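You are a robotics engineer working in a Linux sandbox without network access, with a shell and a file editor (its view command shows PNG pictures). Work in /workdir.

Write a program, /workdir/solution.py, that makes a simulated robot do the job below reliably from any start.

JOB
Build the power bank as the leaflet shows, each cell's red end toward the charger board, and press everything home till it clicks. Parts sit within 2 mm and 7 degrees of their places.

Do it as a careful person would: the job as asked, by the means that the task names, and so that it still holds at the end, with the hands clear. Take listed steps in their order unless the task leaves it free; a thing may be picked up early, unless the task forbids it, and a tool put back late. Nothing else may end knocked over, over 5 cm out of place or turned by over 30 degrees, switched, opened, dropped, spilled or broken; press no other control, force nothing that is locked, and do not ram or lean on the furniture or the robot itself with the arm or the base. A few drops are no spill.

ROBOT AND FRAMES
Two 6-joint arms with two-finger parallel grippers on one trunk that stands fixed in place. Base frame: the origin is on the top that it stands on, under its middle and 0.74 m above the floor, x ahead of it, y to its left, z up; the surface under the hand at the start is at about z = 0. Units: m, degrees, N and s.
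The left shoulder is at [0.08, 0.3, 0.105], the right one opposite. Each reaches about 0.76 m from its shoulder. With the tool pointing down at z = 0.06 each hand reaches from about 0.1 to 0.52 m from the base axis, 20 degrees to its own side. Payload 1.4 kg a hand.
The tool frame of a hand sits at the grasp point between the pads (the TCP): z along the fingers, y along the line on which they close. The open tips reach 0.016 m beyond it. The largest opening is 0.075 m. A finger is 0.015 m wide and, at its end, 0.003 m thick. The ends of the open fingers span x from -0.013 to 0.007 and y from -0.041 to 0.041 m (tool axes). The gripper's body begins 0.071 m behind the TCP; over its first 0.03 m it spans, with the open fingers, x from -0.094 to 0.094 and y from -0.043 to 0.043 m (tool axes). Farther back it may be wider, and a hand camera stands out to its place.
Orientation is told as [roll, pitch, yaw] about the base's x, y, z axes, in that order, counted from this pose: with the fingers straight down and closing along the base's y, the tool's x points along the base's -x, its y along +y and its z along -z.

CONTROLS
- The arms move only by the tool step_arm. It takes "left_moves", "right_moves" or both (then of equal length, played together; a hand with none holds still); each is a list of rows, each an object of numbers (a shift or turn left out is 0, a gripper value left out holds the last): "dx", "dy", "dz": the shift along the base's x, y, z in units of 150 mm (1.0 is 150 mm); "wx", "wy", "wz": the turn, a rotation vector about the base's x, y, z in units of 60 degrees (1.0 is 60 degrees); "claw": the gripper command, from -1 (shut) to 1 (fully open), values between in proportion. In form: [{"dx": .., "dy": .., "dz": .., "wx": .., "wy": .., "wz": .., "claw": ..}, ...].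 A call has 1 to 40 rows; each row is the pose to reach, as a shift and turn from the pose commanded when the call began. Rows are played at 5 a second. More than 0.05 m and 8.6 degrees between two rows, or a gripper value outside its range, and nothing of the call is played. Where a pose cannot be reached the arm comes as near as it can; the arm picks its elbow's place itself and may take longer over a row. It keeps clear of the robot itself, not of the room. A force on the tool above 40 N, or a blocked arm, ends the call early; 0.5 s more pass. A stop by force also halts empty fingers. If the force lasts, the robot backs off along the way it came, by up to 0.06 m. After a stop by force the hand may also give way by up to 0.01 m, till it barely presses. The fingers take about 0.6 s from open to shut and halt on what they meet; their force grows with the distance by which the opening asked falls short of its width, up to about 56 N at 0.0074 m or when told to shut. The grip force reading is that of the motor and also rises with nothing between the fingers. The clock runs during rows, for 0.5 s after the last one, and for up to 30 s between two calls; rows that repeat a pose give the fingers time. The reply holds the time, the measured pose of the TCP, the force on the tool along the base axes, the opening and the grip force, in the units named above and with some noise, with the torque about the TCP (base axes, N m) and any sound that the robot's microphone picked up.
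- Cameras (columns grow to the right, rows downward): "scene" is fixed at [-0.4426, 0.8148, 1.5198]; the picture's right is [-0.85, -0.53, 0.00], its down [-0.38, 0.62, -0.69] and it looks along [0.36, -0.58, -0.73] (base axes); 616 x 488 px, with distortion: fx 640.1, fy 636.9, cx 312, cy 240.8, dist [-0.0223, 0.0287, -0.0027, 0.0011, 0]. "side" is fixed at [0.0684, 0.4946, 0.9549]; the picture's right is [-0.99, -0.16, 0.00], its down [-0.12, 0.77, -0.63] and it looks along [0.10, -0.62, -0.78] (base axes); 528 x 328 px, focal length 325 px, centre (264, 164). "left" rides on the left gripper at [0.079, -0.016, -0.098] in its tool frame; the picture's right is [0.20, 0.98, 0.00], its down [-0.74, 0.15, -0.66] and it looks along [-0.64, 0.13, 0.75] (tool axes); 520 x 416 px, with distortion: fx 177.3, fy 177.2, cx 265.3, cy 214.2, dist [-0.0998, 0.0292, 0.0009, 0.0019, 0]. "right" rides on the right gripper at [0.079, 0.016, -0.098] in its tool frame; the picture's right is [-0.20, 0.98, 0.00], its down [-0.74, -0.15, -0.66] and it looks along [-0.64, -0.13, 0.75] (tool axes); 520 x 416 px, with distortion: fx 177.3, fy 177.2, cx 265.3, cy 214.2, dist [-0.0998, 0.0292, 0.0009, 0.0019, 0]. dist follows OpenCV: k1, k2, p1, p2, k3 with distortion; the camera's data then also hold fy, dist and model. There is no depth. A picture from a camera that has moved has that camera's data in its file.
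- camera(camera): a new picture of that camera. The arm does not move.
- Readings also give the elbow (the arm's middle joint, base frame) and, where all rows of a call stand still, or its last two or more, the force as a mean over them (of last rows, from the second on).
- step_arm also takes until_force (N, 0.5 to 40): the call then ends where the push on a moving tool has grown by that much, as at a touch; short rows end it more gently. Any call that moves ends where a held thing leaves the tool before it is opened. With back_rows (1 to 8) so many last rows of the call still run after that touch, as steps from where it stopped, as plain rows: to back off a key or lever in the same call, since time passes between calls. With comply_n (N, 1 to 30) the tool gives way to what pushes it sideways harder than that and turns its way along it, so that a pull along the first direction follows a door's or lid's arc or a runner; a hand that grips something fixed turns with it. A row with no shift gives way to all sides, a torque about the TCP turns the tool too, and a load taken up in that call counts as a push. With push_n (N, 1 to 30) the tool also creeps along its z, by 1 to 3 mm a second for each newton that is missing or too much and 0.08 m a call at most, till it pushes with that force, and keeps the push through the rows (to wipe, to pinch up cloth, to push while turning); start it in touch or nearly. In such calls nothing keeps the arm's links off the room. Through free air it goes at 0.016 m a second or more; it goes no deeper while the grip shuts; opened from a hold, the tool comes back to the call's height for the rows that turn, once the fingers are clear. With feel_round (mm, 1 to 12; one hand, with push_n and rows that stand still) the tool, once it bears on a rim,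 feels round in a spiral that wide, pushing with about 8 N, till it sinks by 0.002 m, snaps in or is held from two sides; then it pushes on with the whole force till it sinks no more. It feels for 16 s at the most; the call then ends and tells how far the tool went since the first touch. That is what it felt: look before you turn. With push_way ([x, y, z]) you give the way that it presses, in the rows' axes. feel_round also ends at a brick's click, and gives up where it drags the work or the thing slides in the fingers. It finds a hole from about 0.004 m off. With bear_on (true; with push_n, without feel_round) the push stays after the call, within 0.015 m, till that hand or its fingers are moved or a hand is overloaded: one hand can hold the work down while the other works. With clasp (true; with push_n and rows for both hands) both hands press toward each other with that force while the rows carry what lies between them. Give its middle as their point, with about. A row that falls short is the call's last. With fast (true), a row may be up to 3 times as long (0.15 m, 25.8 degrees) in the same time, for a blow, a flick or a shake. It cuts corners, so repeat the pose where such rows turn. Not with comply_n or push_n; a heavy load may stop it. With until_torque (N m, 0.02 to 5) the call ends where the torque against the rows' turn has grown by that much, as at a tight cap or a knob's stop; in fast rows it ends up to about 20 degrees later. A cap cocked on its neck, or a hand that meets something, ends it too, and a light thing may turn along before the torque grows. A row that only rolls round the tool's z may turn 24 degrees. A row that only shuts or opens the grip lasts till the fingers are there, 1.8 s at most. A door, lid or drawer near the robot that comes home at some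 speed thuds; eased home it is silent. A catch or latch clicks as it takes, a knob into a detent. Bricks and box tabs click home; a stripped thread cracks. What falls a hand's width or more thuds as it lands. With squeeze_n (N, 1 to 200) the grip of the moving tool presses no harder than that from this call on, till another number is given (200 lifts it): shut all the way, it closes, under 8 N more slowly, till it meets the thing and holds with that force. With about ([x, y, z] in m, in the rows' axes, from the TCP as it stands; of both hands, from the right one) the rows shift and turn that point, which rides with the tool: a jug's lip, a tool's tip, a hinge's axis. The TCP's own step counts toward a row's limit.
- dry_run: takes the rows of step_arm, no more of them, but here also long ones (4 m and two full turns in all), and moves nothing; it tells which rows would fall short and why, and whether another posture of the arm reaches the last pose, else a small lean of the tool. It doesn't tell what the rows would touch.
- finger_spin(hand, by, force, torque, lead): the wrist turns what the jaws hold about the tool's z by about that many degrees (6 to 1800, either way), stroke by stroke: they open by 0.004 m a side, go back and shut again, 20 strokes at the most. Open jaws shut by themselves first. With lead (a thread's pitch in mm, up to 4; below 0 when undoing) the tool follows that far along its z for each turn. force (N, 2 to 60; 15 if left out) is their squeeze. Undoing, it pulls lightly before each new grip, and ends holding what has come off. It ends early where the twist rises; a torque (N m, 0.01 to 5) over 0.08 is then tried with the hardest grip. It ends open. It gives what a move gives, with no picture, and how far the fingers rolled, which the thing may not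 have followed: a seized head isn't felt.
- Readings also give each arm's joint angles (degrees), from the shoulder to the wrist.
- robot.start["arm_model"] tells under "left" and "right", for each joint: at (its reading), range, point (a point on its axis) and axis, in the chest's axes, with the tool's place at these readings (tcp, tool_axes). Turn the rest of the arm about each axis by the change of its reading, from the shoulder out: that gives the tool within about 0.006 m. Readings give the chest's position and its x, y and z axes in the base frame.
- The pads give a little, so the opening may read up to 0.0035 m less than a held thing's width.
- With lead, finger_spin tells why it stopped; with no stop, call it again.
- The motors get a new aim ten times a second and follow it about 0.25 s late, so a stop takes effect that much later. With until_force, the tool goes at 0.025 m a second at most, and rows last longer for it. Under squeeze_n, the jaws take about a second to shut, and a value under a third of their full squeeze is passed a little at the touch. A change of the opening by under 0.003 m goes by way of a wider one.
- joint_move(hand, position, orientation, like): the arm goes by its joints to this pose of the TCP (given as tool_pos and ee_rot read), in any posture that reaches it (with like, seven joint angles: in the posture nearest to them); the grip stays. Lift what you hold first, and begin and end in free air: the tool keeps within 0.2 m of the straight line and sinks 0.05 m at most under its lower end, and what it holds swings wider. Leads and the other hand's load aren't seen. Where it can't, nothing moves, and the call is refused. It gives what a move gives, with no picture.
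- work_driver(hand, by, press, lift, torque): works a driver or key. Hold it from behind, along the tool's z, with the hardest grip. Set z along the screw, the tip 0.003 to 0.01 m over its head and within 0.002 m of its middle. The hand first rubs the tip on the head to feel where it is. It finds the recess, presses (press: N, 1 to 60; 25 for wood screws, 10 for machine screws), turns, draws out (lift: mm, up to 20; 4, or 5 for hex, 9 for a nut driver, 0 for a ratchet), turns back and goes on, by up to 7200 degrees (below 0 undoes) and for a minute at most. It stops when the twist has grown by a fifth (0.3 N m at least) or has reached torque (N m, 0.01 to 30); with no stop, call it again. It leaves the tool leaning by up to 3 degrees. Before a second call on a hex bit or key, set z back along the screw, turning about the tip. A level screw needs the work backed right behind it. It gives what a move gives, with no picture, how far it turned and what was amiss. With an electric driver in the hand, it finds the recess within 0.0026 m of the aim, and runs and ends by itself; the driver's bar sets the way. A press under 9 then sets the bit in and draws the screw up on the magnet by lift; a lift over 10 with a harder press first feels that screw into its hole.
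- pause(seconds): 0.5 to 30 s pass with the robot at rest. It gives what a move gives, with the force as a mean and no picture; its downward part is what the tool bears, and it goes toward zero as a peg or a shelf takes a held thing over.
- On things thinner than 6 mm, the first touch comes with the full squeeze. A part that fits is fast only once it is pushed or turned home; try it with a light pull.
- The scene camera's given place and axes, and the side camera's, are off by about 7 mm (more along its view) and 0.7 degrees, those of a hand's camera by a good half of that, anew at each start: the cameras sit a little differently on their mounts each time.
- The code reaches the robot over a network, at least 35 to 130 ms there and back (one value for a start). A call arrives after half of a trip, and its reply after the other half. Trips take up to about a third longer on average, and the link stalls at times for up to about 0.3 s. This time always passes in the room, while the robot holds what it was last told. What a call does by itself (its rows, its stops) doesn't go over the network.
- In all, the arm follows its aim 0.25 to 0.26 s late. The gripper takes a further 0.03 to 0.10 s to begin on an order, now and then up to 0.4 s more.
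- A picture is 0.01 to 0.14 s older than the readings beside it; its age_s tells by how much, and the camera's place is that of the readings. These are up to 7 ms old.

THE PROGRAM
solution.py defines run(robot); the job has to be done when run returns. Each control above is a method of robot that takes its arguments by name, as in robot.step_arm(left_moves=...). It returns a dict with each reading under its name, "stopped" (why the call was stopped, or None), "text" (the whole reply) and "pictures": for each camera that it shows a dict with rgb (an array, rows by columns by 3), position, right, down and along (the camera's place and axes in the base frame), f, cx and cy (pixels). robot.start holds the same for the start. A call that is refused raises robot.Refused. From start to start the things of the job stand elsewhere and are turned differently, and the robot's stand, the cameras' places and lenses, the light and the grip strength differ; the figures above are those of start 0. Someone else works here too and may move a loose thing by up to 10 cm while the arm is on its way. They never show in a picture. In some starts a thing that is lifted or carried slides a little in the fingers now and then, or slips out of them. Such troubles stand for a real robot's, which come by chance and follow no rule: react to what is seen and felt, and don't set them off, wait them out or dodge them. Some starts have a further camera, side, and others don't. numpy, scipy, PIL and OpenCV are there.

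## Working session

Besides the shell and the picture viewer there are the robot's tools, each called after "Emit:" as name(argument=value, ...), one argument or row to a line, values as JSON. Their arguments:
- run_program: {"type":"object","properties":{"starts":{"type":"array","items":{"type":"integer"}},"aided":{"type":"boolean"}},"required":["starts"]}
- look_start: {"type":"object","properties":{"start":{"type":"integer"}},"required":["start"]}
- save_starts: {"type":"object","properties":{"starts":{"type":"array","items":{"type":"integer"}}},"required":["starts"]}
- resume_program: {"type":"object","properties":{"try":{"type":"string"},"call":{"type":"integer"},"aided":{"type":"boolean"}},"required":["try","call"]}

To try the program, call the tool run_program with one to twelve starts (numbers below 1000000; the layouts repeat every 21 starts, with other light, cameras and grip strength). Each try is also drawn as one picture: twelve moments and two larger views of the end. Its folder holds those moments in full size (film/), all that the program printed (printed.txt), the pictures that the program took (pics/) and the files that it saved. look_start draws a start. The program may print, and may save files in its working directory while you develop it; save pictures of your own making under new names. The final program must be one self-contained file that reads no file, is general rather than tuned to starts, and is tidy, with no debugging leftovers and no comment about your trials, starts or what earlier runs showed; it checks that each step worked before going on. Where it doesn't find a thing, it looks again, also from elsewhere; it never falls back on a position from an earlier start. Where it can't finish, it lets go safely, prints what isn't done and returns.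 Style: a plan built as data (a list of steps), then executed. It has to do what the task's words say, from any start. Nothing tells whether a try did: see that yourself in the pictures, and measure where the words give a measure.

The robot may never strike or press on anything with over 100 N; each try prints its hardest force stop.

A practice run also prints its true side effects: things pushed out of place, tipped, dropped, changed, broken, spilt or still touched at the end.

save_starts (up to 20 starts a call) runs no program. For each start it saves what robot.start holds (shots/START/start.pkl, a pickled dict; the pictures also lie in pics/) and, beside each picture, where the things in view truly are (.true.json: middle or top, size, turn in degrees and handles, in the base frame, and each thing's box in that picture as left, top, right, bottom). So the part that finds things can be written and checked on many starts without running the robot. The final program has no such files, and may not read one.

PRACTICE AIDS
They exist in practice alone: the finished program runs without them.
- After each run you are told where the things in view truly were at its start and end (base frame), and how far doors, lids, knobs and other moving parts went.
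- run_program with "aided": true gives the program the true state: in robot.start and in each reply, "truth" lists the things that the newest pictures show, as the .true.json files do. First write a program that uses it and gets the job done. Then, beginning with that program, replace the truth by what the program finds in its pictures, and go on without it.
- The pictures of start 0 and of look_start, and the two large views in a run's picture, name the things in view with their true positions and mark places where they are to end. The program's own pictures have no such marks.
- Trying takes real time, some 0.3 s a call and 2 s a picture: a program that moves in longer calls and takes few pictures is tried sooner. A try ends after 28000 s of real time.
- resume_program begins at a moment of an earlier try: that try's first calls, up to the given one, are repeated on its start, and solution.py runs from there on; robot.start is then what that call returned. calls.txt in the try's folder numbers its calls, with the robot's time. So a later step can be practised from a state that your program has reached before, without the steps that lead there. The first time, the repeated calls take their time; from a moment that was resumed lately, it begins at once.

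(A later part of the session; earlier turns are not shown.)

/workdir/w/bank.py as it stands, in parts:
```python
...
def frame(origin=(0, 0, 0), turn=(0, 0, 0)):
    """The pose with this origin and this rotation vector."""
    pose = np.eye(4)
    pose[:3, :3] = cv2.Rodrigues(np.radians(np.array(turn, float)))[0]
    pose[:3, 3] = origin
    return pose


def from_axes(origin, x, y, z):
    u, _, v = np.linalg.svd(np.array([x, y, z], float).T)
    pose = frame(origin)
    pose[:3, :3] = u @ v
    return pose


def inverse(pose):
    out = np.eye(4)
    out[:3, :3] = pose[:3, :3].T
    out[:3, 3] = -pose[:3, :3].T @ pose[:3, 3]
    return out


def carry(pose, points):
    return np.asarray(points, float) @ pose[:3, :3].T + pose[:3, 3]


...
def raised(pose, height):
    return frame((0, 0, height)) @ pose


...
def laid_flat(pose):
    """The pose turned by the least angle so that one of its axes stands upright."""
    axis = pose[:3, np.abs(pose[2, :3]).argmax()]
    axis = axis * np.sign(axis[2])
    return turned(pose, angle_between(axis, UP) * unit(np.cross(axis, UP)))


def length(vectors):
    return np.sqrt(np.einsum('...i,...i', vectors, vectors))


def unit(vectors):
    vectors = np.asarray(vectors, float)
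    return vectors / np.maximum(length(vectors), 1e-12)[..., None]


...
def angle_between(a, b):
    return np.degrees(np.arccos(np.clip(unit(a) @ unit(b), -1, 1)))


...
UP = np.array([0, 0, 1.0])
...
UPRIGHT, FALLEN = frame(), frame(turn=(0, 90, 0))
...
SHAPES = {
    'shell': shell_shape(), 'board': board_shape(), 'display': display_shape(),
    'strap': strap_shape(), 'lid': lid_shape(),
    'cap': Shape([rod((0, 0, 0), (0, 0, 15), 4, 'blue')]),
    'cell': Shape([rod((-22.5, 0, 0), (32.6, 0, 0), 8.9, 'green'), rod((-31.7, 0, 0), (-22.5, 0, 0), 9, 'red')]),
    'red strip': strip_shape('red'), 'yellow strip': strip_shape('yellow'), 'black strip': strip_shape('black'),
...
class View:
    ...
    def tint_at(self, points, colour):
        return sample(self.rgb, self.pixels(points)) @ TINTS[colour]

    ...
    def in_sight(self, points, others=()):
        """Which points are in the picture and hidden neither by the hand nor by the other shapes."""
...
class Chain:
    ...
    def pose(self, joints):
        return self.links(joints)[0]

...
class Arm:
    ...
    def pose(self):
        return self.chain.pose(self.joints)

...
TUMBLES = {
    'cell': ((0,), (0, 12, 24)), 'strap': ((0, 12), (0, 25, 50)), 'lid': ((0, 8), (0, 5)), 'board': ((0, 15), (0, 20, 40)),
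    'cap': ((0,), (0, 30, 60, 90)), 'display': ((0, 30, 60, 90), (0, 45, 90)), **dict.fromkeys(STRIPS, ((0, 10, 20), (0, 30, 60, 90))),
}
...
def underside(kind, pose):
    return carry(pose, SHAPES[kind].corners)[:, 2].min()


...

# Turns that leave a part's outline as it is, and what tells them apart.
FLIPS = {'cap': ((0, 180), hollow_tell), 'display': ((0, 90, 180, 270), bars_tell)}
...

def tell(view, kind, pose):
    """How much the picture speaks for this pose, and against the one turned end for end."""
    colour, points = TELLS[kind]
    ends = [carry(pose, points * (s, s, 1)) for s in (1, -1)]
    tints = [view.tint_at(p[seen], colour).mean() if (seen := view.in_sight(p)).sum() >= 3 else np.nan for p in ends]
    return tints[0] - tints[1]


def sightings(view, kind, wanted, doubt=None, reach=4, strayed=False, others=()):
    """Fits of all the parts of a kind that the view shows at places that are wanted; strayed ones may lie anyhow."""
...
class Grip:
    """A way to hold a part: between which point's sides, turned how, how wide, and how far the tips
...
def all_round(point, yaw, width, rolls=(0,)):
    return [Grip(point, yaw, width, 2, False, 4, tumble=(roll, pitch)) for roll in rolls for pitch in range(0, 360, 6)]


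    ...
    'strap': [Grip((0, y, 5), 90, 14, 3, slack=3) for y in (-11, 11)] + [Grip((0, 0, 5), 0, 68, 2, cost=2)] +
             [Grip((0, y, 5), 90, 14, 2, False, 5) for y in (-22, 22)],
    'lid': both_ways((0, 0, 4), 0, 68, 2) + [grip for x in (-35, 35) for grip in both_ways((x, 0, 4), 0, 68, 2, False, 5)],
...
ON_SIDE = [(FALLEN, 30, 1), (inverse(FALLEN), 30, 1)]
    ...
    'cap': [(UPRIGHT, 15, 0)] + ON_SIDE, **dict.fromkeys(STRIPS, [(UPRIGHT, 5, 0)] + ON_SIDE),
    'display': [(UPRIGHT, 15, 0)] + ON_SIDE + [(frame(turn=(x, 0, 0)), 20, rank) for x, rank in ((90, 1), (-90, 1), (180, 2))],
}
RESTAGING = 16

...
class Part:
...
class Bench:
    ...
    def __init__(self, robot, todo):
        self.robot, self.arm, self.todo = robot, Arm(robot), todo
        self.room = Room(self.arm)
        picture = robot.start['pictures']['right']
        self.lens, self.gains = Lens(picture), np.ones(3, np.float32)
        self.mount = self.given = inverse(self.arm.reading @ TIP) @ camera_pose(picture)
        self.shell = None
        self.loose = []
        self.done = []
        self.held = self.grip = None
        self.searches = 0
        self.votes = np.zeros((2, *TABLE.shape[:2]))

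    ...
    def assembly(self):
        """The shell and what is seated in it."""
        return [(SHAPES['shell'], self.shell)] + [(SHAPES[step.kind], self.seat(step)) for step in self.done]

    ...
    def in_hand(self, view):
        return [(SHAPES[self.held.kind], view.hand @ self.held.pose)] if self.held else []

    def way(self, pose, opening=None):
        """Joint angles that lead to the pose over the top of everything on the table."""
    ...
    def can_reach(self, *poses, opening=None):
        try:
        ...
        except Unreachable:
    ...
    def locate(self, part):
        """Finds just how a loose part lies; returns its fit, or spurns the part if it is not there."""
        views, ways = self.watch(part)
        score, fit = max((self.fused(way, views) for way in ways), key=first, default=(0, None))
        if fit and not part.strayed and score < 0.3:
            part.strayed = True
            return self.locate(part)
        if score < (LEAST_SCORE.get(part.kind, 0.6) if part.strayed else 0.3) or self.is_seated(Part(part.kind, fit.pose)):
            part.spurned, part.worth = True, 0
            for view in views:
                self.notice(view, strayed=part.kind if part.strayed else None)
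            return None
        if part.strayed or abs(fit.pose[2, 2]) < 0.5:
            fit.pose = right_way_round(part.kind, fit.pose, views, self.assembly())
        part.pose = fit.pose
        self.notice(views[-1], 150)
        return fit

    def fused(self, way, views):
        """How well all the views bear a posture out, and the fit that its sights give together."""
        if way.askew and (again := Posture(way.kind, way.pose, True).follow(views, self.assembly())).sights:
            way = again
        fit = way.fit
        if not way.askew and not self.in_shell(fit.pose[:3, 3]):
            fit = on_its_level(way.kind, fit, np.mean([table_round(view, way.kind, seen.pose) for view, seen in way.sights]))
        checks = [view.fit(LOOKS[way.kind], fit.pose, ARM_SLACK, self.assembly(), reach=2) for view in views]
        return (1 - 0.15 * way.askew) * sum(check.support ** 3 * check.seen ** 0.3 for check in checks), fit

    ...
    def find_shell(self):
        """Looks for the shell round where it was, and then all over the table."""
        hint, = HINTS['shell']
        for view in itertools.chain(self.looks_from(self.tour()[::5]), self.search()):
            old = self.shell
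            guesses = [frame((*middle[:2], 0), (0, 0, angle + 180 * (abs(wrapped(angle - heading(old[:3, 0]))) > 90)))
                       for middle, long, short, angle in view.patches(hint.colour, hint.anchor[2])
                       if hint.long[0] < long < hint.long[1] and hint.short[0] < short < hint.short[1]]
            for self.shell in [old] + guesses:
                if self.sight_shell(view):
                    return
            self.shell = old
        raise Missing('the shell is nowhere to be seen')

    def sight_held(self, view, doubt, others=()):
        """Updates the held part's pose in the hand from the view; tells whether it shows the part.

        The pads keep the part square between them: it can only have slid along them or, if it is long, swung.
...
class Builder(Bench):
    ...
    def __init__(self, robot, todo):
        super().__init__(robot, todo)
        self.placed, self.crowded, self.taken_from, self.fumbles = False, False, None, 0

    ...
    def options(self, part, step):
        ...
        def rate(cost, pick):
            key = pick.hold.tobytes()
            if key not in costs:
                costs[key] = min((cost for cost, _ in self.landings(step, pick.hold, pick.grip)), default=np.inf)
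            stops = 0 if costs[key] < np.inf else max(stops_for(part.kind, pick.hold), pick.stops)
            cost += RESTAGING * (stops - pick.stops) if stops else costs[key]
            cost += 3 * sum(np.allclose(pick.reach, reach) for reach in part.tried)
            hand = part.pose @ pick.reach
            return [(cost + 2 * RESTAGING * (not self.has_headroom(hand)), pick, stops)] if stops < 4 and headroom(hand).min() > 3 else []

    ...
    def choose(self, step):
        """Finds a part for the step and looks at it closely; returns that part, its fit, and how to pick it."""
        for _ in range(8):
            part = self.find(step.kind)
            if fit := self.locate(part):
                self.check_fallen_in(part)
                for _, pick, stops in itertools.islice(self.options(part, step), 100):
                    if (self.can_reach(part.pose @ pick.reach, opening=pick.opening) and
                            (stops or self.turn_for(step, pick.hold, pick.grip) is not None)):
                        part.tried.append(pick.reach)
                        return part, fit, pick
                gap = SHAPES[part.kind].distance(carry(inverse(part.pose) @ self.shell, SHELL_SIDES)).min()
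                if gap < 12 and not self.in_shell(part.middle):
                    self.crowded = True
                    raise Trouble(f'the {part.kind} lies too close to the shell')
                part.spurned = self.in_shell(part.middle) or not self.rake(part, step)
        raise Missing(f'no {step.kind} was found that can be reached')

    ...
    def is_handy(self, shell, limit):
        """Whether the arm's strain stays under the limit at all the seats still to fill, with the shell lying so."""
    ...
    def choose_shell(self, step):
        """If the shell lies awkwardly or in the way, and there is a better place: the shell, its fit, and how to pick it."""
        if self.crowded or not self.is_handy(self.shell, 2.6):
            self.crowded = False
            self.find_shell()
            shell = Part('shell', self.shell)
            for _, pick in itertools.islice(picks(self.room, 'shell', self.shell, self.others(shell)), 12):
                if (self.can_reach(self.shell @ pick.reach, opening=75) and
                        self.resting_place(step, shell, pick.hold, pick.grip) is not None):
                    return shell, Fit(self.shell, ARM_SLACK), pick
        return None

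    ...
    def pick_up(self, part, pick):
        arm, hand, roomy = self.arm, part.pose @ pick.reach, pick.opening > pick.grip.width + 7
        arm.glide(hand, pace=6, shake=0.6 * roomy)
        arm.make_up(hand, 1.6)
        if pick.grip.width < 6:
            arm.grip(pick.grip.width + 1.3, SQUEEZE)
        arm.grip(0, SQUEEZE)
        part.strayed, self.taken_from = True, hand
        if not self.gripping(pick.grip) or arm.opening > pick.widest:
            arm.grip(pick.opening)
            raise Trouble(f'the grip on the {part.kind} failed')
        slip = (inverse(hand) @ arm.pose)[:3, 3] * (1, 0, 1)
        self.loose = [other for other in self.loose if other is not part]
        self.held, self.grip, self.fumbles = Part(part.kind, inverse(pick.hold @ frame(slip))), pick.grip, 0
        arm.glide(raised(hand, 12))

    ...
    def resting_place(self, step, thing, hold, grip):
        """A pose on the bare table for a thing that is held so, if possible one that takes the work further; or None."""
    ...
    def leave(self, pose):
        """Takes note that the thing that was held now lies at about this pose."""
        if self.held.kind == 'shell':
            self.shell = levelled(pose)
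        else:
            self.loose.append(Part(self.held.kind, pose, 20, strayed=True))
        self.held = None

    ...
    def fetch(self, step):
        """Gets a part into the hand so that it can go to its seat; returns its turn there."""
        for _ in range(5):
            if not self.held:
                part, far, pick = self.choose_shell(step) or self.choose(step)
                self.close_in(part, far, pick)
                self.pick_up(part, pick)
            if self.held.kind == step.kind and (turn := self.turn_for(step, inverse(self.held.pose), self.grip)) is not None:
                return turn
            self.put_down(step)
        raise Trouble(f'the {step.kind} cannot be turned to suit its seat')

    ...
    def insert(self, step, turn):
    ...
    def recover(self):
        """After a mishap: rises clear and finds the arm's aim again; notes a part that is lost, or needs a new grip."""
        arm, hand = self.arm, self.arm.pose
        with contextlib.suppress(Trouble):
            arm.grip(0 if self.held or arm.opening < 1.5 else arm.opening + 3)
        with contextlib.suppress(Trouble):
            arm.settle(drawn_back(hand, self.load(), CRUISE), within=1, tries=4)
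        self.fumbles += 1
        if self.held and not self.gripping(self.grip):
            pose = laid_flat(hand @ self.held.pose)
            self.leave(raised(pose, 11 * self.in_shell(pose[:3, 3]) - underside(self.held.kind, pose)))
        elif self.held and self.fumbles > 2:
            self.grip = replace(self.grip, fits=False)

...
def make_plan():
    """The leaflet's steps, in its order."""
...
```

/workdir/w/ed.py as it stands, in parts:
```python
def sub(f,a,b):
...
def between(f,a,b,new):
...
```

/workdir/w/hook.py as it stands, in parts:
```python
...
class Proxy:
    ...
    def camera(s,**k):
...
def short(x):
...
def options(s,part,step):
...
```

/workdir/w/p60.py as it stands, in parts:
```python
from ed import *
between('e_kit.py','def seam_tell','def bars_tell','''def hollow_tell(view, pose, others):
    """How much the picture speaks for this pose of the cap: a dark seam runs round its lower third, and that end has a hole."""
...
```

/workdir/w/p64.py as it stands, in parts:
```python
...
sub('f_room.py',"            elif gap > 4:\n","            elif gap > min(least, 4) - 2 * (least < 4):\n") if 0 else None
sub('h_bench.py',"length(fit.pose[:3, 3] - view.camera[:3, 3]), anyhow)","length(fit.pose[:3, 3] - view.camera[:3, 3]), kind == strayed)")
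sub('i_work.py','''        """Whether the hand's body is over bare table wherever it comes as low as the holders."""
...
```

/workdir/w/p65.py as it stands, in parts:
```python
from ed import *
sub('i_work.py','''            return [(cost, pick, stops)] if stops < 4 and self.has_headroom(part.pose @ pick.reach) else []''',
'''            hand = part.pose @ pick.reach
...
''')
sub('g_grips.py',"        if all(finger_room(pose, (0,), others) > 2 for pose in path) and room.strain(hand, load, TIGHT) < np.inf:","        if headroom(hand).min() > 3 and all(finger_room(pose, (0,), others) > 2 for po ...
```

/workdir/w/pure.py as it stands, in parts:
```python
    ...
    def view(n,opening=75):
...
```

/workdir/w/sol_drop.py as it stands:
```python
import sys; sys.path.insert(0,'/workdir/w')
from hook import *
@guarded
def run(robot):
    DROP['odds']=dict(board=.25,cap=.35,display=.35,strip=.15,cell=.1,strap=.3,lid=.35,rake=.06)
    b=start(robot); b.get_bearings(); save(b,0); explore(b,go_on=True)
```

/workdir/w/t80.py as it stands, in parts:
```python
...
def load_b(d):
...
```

```bash
cd /workdir/w; cat > p66.py <<'E'
from ed import *
sub('e_kit.py',"""    'cell': ((0,), (0, 12, 24)), 'strap': ((0, 12), (0, 25, 50)), 'lid': ((0, 8), (0, 5)), 'board': ((0, 15), (0, 20, 40)),
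""","""    'shell': ((0, 10, 20), (0, 6)), 'lid': ((0, 8), (0, 5)), 'board': ((0, 15), (0, 20, 40)),
    'cell': ((0,), (0, 12, 24)), 'strap': ((0, 12), (0, 30, 60, 90)),
""")
between('e_kit.py',"# Turns that leave a part's outline as it is","def tell(",'''def smooth_tell(view, pose, others):
    """How much the picture speaks for this pose of a strap: its top is plain, while its wedges throw shades."""
    points = carry(pose, [[(x, y, 5.2) for x in (-2, 0, 2)] for y in range(-21, 22)])
    shades = view.tint_at(points, 'orange' and 'white').mean(1)
    ridges = (shades[3:-3] - (shades[:-6] + shades[6:]) / 2)[view.in_sight(points[3:-3, 1], others)] / shades.mean()
    facing = unit(view.camera[:3, 3] - pose[:3, 3]) @ pose[:3, 2]
    return facing * max(2.5 * len(ridges) ** 0.5 - 100 * length(ridges), -15)


# Turns that leave a part's outline as it is, the height of their axis, and what tells them apart.
FLIPS = {'cap': ((0, 180), 7.5, hollow_tell), 'display': ((0, 90, 180, 270), 7.6, bars_tell), 'strap': ((0, 180), 5.2, smooth_tell)}


def right_way_round(kind, pose, views, others):
    """Of the poses that have this one's outline, that for which the views speak."""
    if kind == 'cell':
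        return from_axes(pose[:3, 3], pose[:3, 0], np.cross(UP, pose[:3, 0]), UP)
    turns, height, evidence = FLIPS.get(kind, ((0,), 0, None))
    poses = [pose @ frame((0, 0, height), (0, turn, 0)) @ frame((0, 0, -height)) for turn in turns]
    return max(poses, key=lambda flipped: evidence and sum(evidence(view, flipped, others) for view in views))


'''.replace("'orange' and 'white'","'white'"))
sub('h_bench.py',"(self.fused(way, views) for way in ways)","(self.fused(way, views, part.strayed) for way in ways)")
sub('h_bench.py','''        if part.strayed or abs(fit.pose[2, 2]) < 0.5:
            fit.pose = right_way_round(part.kind, fit.pose, views, self.assembly())
''','')
sub('h_bench.py',"def fused(self, way, views):","def fused(self, way, views, strayed):")
sub('h_bench.py','''        fit = way.fit
        if not way.askew and''','''        fit = way.fit
        if strayed or abs(fit.pose[2, 2]) < 0.5:
            fit = replace(fit, pose=right_way_round(way.kind, fit.pose, views, self.assembly()))
        if not way.askew and''')
sub('h_bench.py','''        """Looks for the shell round where it was, and then all over the table."""''','''        """Looks for the shell round where it was, and then all over the table; if it lies askew, it has to be moved."""''')
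sub('h_bench.py','''            self.shell = old
        raise Missing''','''            self.shell = old
            for fit in sightings(view, 'shell', functools.partial(self.on_table, view), strayed=True, others=self.in_hand(view)):
                if fit.support > 0.8 and fit.seen > 0.6 and angle_between(fit.pose[:3, 2], UP) > 3:
                    self.shell, self.misplaced = fit.pose, True
                    return
        raise Missing''')
sub('h_bench.py',"        self.shell = None\n","        self.shell, self.misplaced = None, False\n")
sub('i_work.py',"self.placed, self.crowded, self.taken_from, self.fumbles = False, False, None, 0","self.placed, self.taken_from, self.fumbles = False, None, 0")
sub('i_work.py',"                    self.crowded = True\n","                    self.misplaced = True\n")
sub('i_work.py','''        if self.crowded or not self.is_handy(self.shell, 2.6):
            self.crowded = False
            self.find_shell()
''','''        if self.misplaced or not self.is_handy(self.shell, 2.6):
            self.find_shell()
            self.misplaced = False
''')
sub('i_work.py','''            pose = laid_flat(hand @ self.held.pose)
''','''            pose = laid_flat(hand @ self.held.pose)
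            self.misplaced |= self.held.kind == 'shell'
''')
sub('i_work.py',"if self.held.kind == step.kind and (turn :=","if self.held.kind == step.kind and not self.misplaced and (turn :=")
sub('i_work.py',"cost += 3 * sum(np.allclose(pick.reach, reach) for reach in part.tried)","cost += 3 * sum(np.allclose(pick.hold, hold) for hold in part.tried)")
sub('i_work.py',"part.tried.append(pick.reach)","part.tried.append(pick.hold)")
sub('i_work.py',"Part(part.kind, inverse(pick.hold @ frame(slip))), pick.grip, 0","replace(part, pose=inverse(pick.hold @ frame(slip))), pick.grip, 0")
sub('i_work.py',"self.loose.append(Part(self.held.kind, pose, 20, strayed=True))","self.loose.append(replace(self.held, pose=pose, worth=20))")
sub('g_grips.py',"[Grip((0, y, 5), 90, 14, 2, False, 5) for y in (-22, 22)],","[Grip((0, y, 5), 90, 14, 2, False, 5) for y in (-22, 22)] + all_round((0, 0, 4.6), 0, 68) + all_round((0, 11, 2.5), 90, 14),")
sub('g_grips.py',"""(-90, 1), (180, 2))],
""","""(-90, 1), (180, 2))],
    'strap': [(UPRIGHT, 15, 0)] + [(lie, 5, rank) for lie, _, rank in ON_SIDE] + [(frame(turn=(180, 0, 0)), 15, 2)],
""")
E
python p66.py; cd ..; sh w/mk.sh; grep -n "^class Fit" -B1 -A8 src/c_vision.py; python - <<'E'
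import sys; sys.path.insert(0,'/workdir/w')
from bank import *
print([ (k,SHAPES[k].middle) for k in ('cap','display')])
E
cd w; cat > t92.py <<'E'
from t80 import *
from hook import short
b=load_b('050_start213'); b.done=make_plan()[:13]; b.todo=make_plan()[13:]; step=b.todo[0]
b.loose=[p for p in b.loose if p.kind=='lid']; 
for P in (frame((264,-672,6.7),(0,0,-92))@frame(turn=(0,180,0)),frame((150,-500,6.7),(0,0,-42))@frame(turn=(0,180,0))):
  for _ in range(5):
    part=Part('strap',P,9,True); t=time.time(); b.held=None
    o=next((x for x in itertools.islice(b.options(part,step),100) if b.can_reach(part.pose@x[1].reach)),None)
    if not o: print('no pick'); break
    c,k,s=o; print('P',short(P),P[2,2].round(1),'cost %.0f stops %d'%(c,s),short(k),short(P@k.reach),round(time.time()-t))
    if not s: break
    b.held=Part('strap',inverse(k.hold)); R=b.resting_place(step,b.held,k.hold,k.grip); print('   rest',R is not None and short(R),short(R@k.hold),round(time.time()-t))
    P=laid_flat(R); P=raised(P,.7-underside('strap',P))
E
python t92.py
```

```text
46-@dataclass
47:class Fit:
48-    """A pose found in a picture, with the share of the edges in view that bear it out."""
49-    pose: np.ndarray
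50-    doubt: np.ndarray
51-    support: float = 0.0
52-    seen: float = 0.0
53-
54-
55-def blended(a, b):
[('cap', array([0. , 0. , 7.5])), ('display', array([0. , 0. , 7.6]))]
P P(264.0,-672.0,6.7 h88.0 t0.0) -1.0 cost 57 stops 3 Pick(P(-4.7,0.0,0.7 h0.0 t30.0) y0 w68 o75 (0, 150)) P(263.8,-676.7,6.0 h88.0 t30.0) 1
   rest P(180.0,-80.0,6.7 h-30.0 t0.0) P(175.9,-77.7,6.0 h-30.0 t30.0) 45
P P(180.0,-80.0,6.7 h-30.0 t0.0) -1.0 cost 54 stops 3 Pick(P(-0.0,10.9,3.2 h90.0 t6.0) y90 w14 o26 (0, 174)) P(174.5,-89.5,3.5 h-120.0 t6.0) 1
   rest P(180.0,-80.0,6.7 h-30.0 t0.0) P(174.5,-89.5,3.5 h-120.0 t6.0) 48
P P(180.0,-80.0,6.7 h-30.0 t0.0) -1.0 cost 54 stops 3 Pick(P(-0.0,10.9,3.2 h90.0 t6.0) y90 w14 o26 (0, 174)) P(174.5,-89.5,3.5 h-120.0 t6.0) 1
   rest P(180.0,-80.0,6.7 h-30.0 t0.0) P(174.5,-89.5,3.5 h-120.0 t6.0) 48
P P(180.0,-80.0,6.7 h-30.0 t0.0) -1.0 cost 54 stops 3 Pick(P(-0.0,10.9,3.2 h90.0 t6.0) y90 w14 o26 (0, 174)) P(174.5,-89.5,3.5 h-120.0 t6.0) 1
   rest P(180.0,-80.0,6.7 h-30.0 t0.0) P(174.5,-89.5,3.5 h-120.0 t6.0) 49
P P(180.0,-80.0,6.7 h-30.0 t0.0) -1.0 cost 54 stops 3 Pick(P(-0.0,10.9,3.2 h90.0 t6.0) y90 w14 o26 (0, 174)) P(174.5,-89.5,3.5 h-120.0 t6.0) 1
   rest P(180.0,-80.0,6.7 h-30.0 t0.0) P(174.5,-89.5,3.5 h-120.0 t6.0) 48
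P P(150.0,-500.0,6.7 h138.0 t0.0) -1.0 cost 55 stops 3 Pick(P(0.0,11.1,3.2 h90.0 t6.0) y90 w14 o26 (0, 186)) P(157.4,-491.8,3.5 h48.0 t6.0) 1
   rest P(180.0,-80.0,6.7 h-30.0 t0.0) P(174.5,-89.6,3.5 h-120.0 t6.0) 49
P P(180.0,-80.0,6.7 h-30.0 t0.0) -1.0 cost 54 stops 3 Pick(P(-0.0,10.9,3.2 h90.0 t6.0) y90 w14 o26 (0, 174)) P(174.5,-89.5,3.5 h-120.0 t6.0) 1
   rest P(180.0,-80.0,6.7 h-30.0 t0.0) P(174.5,-89.5,3.5 h-120.0 t6.0) 48
P P(180.0,-80.0,6.7 h-30.0 t0.0) -1.0 cost 54 stops 3 Pick(P(-0.0,10.9,3.2 h90.0 t6.0) y90 w14 o26 (0, 174)) P(174.5,-89.5,3.5 h-120.0 t6.0) 1
   rest P(180.0,-80.0,6.7 h-30.0 t0.0) P(174.5,-89.5,3.5 h-120.0 t6.0) 49
P P(180.0,-80.0,6.7 h-30.0 t0.0) -1.0 cost 54 stops 3 Pick(P(-0.0,10.9,3.2 h90.0 t6.0) y90 w14 o26 (0, 174)) P(174.5,-89.5,3.5 h-120.0 t6.0) 1
   rest P(180.0,-80.0,6.7 h-30.0 t0.0) P(174.5,-89.5,3.5 h-120.0 t6.0) 49
P P(180.0,-80.0,6.7 h-30.0 t0.0) -1.0 cost 54 stops 3 Pick(P(-0.0,10.9,3.2 h90.0 t6.0) y90 w14 o26 (0, 174)) P(174.5,-89.5,3.5 h-120.0 t6.0) 1
   rest P(180.0,-80.0,6.7 h-30.0 t0.0) P(174.5,-89.5,3.5 h-120.0 t6.0) 47
```

```bash
cd /workdir/w; python - <<'E'
from ed import *
sub('g_grips.py',"[(lie, 5, rank) for lie, _, rank in ON_SIDE]","[(lie, 12, rank) for lie, _, rank in ON_SIDE]")
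E
cd ..; sh w/mk.sh; cd w; timeout 400 python t92.py
```

```text
P P(264.0,-672.0,6.7 h88.0 t0.0) -1.0 cost 58 stops 3 Pick(P(-4.3,0.0,0.3 h0.0 t36.0) y0 w68 o75 (0, 144)) P(263.9,-676.3,6.4 h88.0 t36.0) 1
   rest P(90.0,-50.0,6.7 h-15.0 t0.0) P(85.9,-48.9,6.4 h-15.0 t36.0) 3
P P(90.0,-50.0,6.7 h-15.0 t0.0) -1.0 cost 45 stops 2 Pick(P(-3.8,0.0,-0.2 h180.0 t42.0) y0 w68 o75 (0, 222)) P(86.3,-49.0,6.9 h165.0 t42.0) 0
   rest P(30.0,-545.0,8.4 h165.0 t82.8) P(29.4,-544.8,4.7 h165.0 t40.8) 2
P P(30.0,-545.0,7.7 h165.3 t90.0) -0.0 cost 25 stops 1 Pick(P(0.6,0.0,4.2 h180.0 t54.0) y0 w68 o75 (0, 306)) P(34.0,-546.1,7.1 h165.0 t36.0) 0
   rest P(15.0,-545.0,2.5 h-15.0 t15.0) P(16.6,-545.4,6.4 h165.0 t39.0) 0
P P(15.0,-545.0,0.7 h-15.0 t0.0) 1.0 cost 2 stops 0 Pick(P(-0.0,-11.0,2.0 h90.0 t0.0) y90 w14 o26 ()) P(12.2,-555.6,2.7 h75.0 t0.0) 0
P P(150.0,-500.0,6.7 h138.0 t0.0) -1.0 cost 55 stops 3 Pick(P(0.0,11.1,3.2 h90.0 t6.0) y90 w14 o26 (0, 186)) P(157.4,-491.8,3.5 h48.0 t6.0) 1
   rest P(30.0,-545.0,6.7 h165.0 t0.0) P(32.9,-534.3,3.5 h75.0 t6.0) 10
P P(30.0,-545.0,6.7 h165.0 t0.0) -1.0 cost 46 stops 2 Pick(P(-3.8,0.0,-0.2 h0.0 t42.0) y0 w68 o75 (0, 138)) P(33.7,-546.0,6.9 h165.0 t42.0) 1
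   rest P(150.0,-530.0,8.6 h30.0 t80.4) P(149.3,-530.4,4.9 h30.0 t38.4) 2
P P(150.0,-530.0,7.7 h28.2 t90.0) -0.0 cost 25 stops 1 Pick(P(-0.6,0.0,4.2 h180.0 t54.0) y0 w68 o75 (0, 54)) P(153.6,-527.9,7.1 h30.0 t36.0) 0
   rest P(105.0,-50.0,2.5 h-15.0 t15.0) P(103.4,-49.6,6.4 h165.0 t39.0) 4
P P(105.0,-50.0,0.7 h-15.0 t0.0) 1.0 cost 20 stops 0 Pick(P(0.2,-0.0,5.5 h-0.0 t24.0) y0 w68 o75 ()) P(105.2,-50.1,6.2 h-15.0 t24.0) 1
```

```bash
cd /workdir; ls; ls src w | head -150; wc -l src/*.py
```

```text
pics
runs
shots
solution.py
src
start0
w
src:
a_geom.py
b_shapes.py
c_vision.py
d_arm.py
e_kit.py
f_room.py
g_grips.py
h_bench.py
i_work.py
j_plan.py

w:
__pycache__
a.png
a1.png
b.png
b1.png
b9.png
ba.py
ba_board.py
ba_fing.py
ba_fing2.py
ba_shell.py
bank.py
base.py
board_views.pkl
cmp.py
data.py
dev.py
e1.py
e2.py
e3.py
ed.py
fit_shell.py
held.py
hook.py
jfit.py
kcal.py
lay.py
lg.sh
mk.sh
o1.py
o2.py
o3.py
p1.py
p2.py
p50.py
p51.py
p52.py
p53.py
p54.py
p55.py
p56.py
p57.py
p58.py
p59.py
p60.py
p61.py
p62.py
p63.py
p64.py
p65.py
p66.py
pc.py
plantest.py
pure.py
real.py
sc0.png
sc1.png
sc2.png
sc3.png
shapefit.py
shell_006_start12.pkl
shell_006_start13.pkl
shell_006_start5.pkl
shell_views.pkl
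show.py
sol_048.py
sol_drop.py
sol_explore.py
src_035
src_036
src_038
src_039
src_046
src_047
src_048
sum.py
t1.py
t10.py
t11.py
t12.py
t13.py
t14.py
t15.py
t16.py
t17.py
t18.py
t19.py
t2.py
t20.py
t21.py
t22.py
t23.py
t24.py
t25.py
t3.py
t4.py
t40.py
t41.py
t42.py
t43.py
t44.py
t45.py
t46.py
t47.py
t48.py
t49.py
t5.py
t50.py
t6.py
t60.py
t61.py
t62.py
t63.py
t64.py
t65.py
t66.py
t67.py
t68.py
t69.py
t7.py
t70.py
t71.py
t72.py
t73.py
t74.py
t75.py
t76.py
t77.py
t78.py
t79.py
t8.py
t80.py
t81.py
t82.py
t83.py
t84.py
t85.py
   148 src/a_geom.py
   258 src/b_shapes.py
   266 src/c_vision.py
   233 src/d_arm.py
   179 src/e_kit.py
   124 src/f_room.py
   218 src/g_grips.py
   404 src/h_bench.py
   465 src/i_work.py
    48 src/j_plan.py
  2343 total
```

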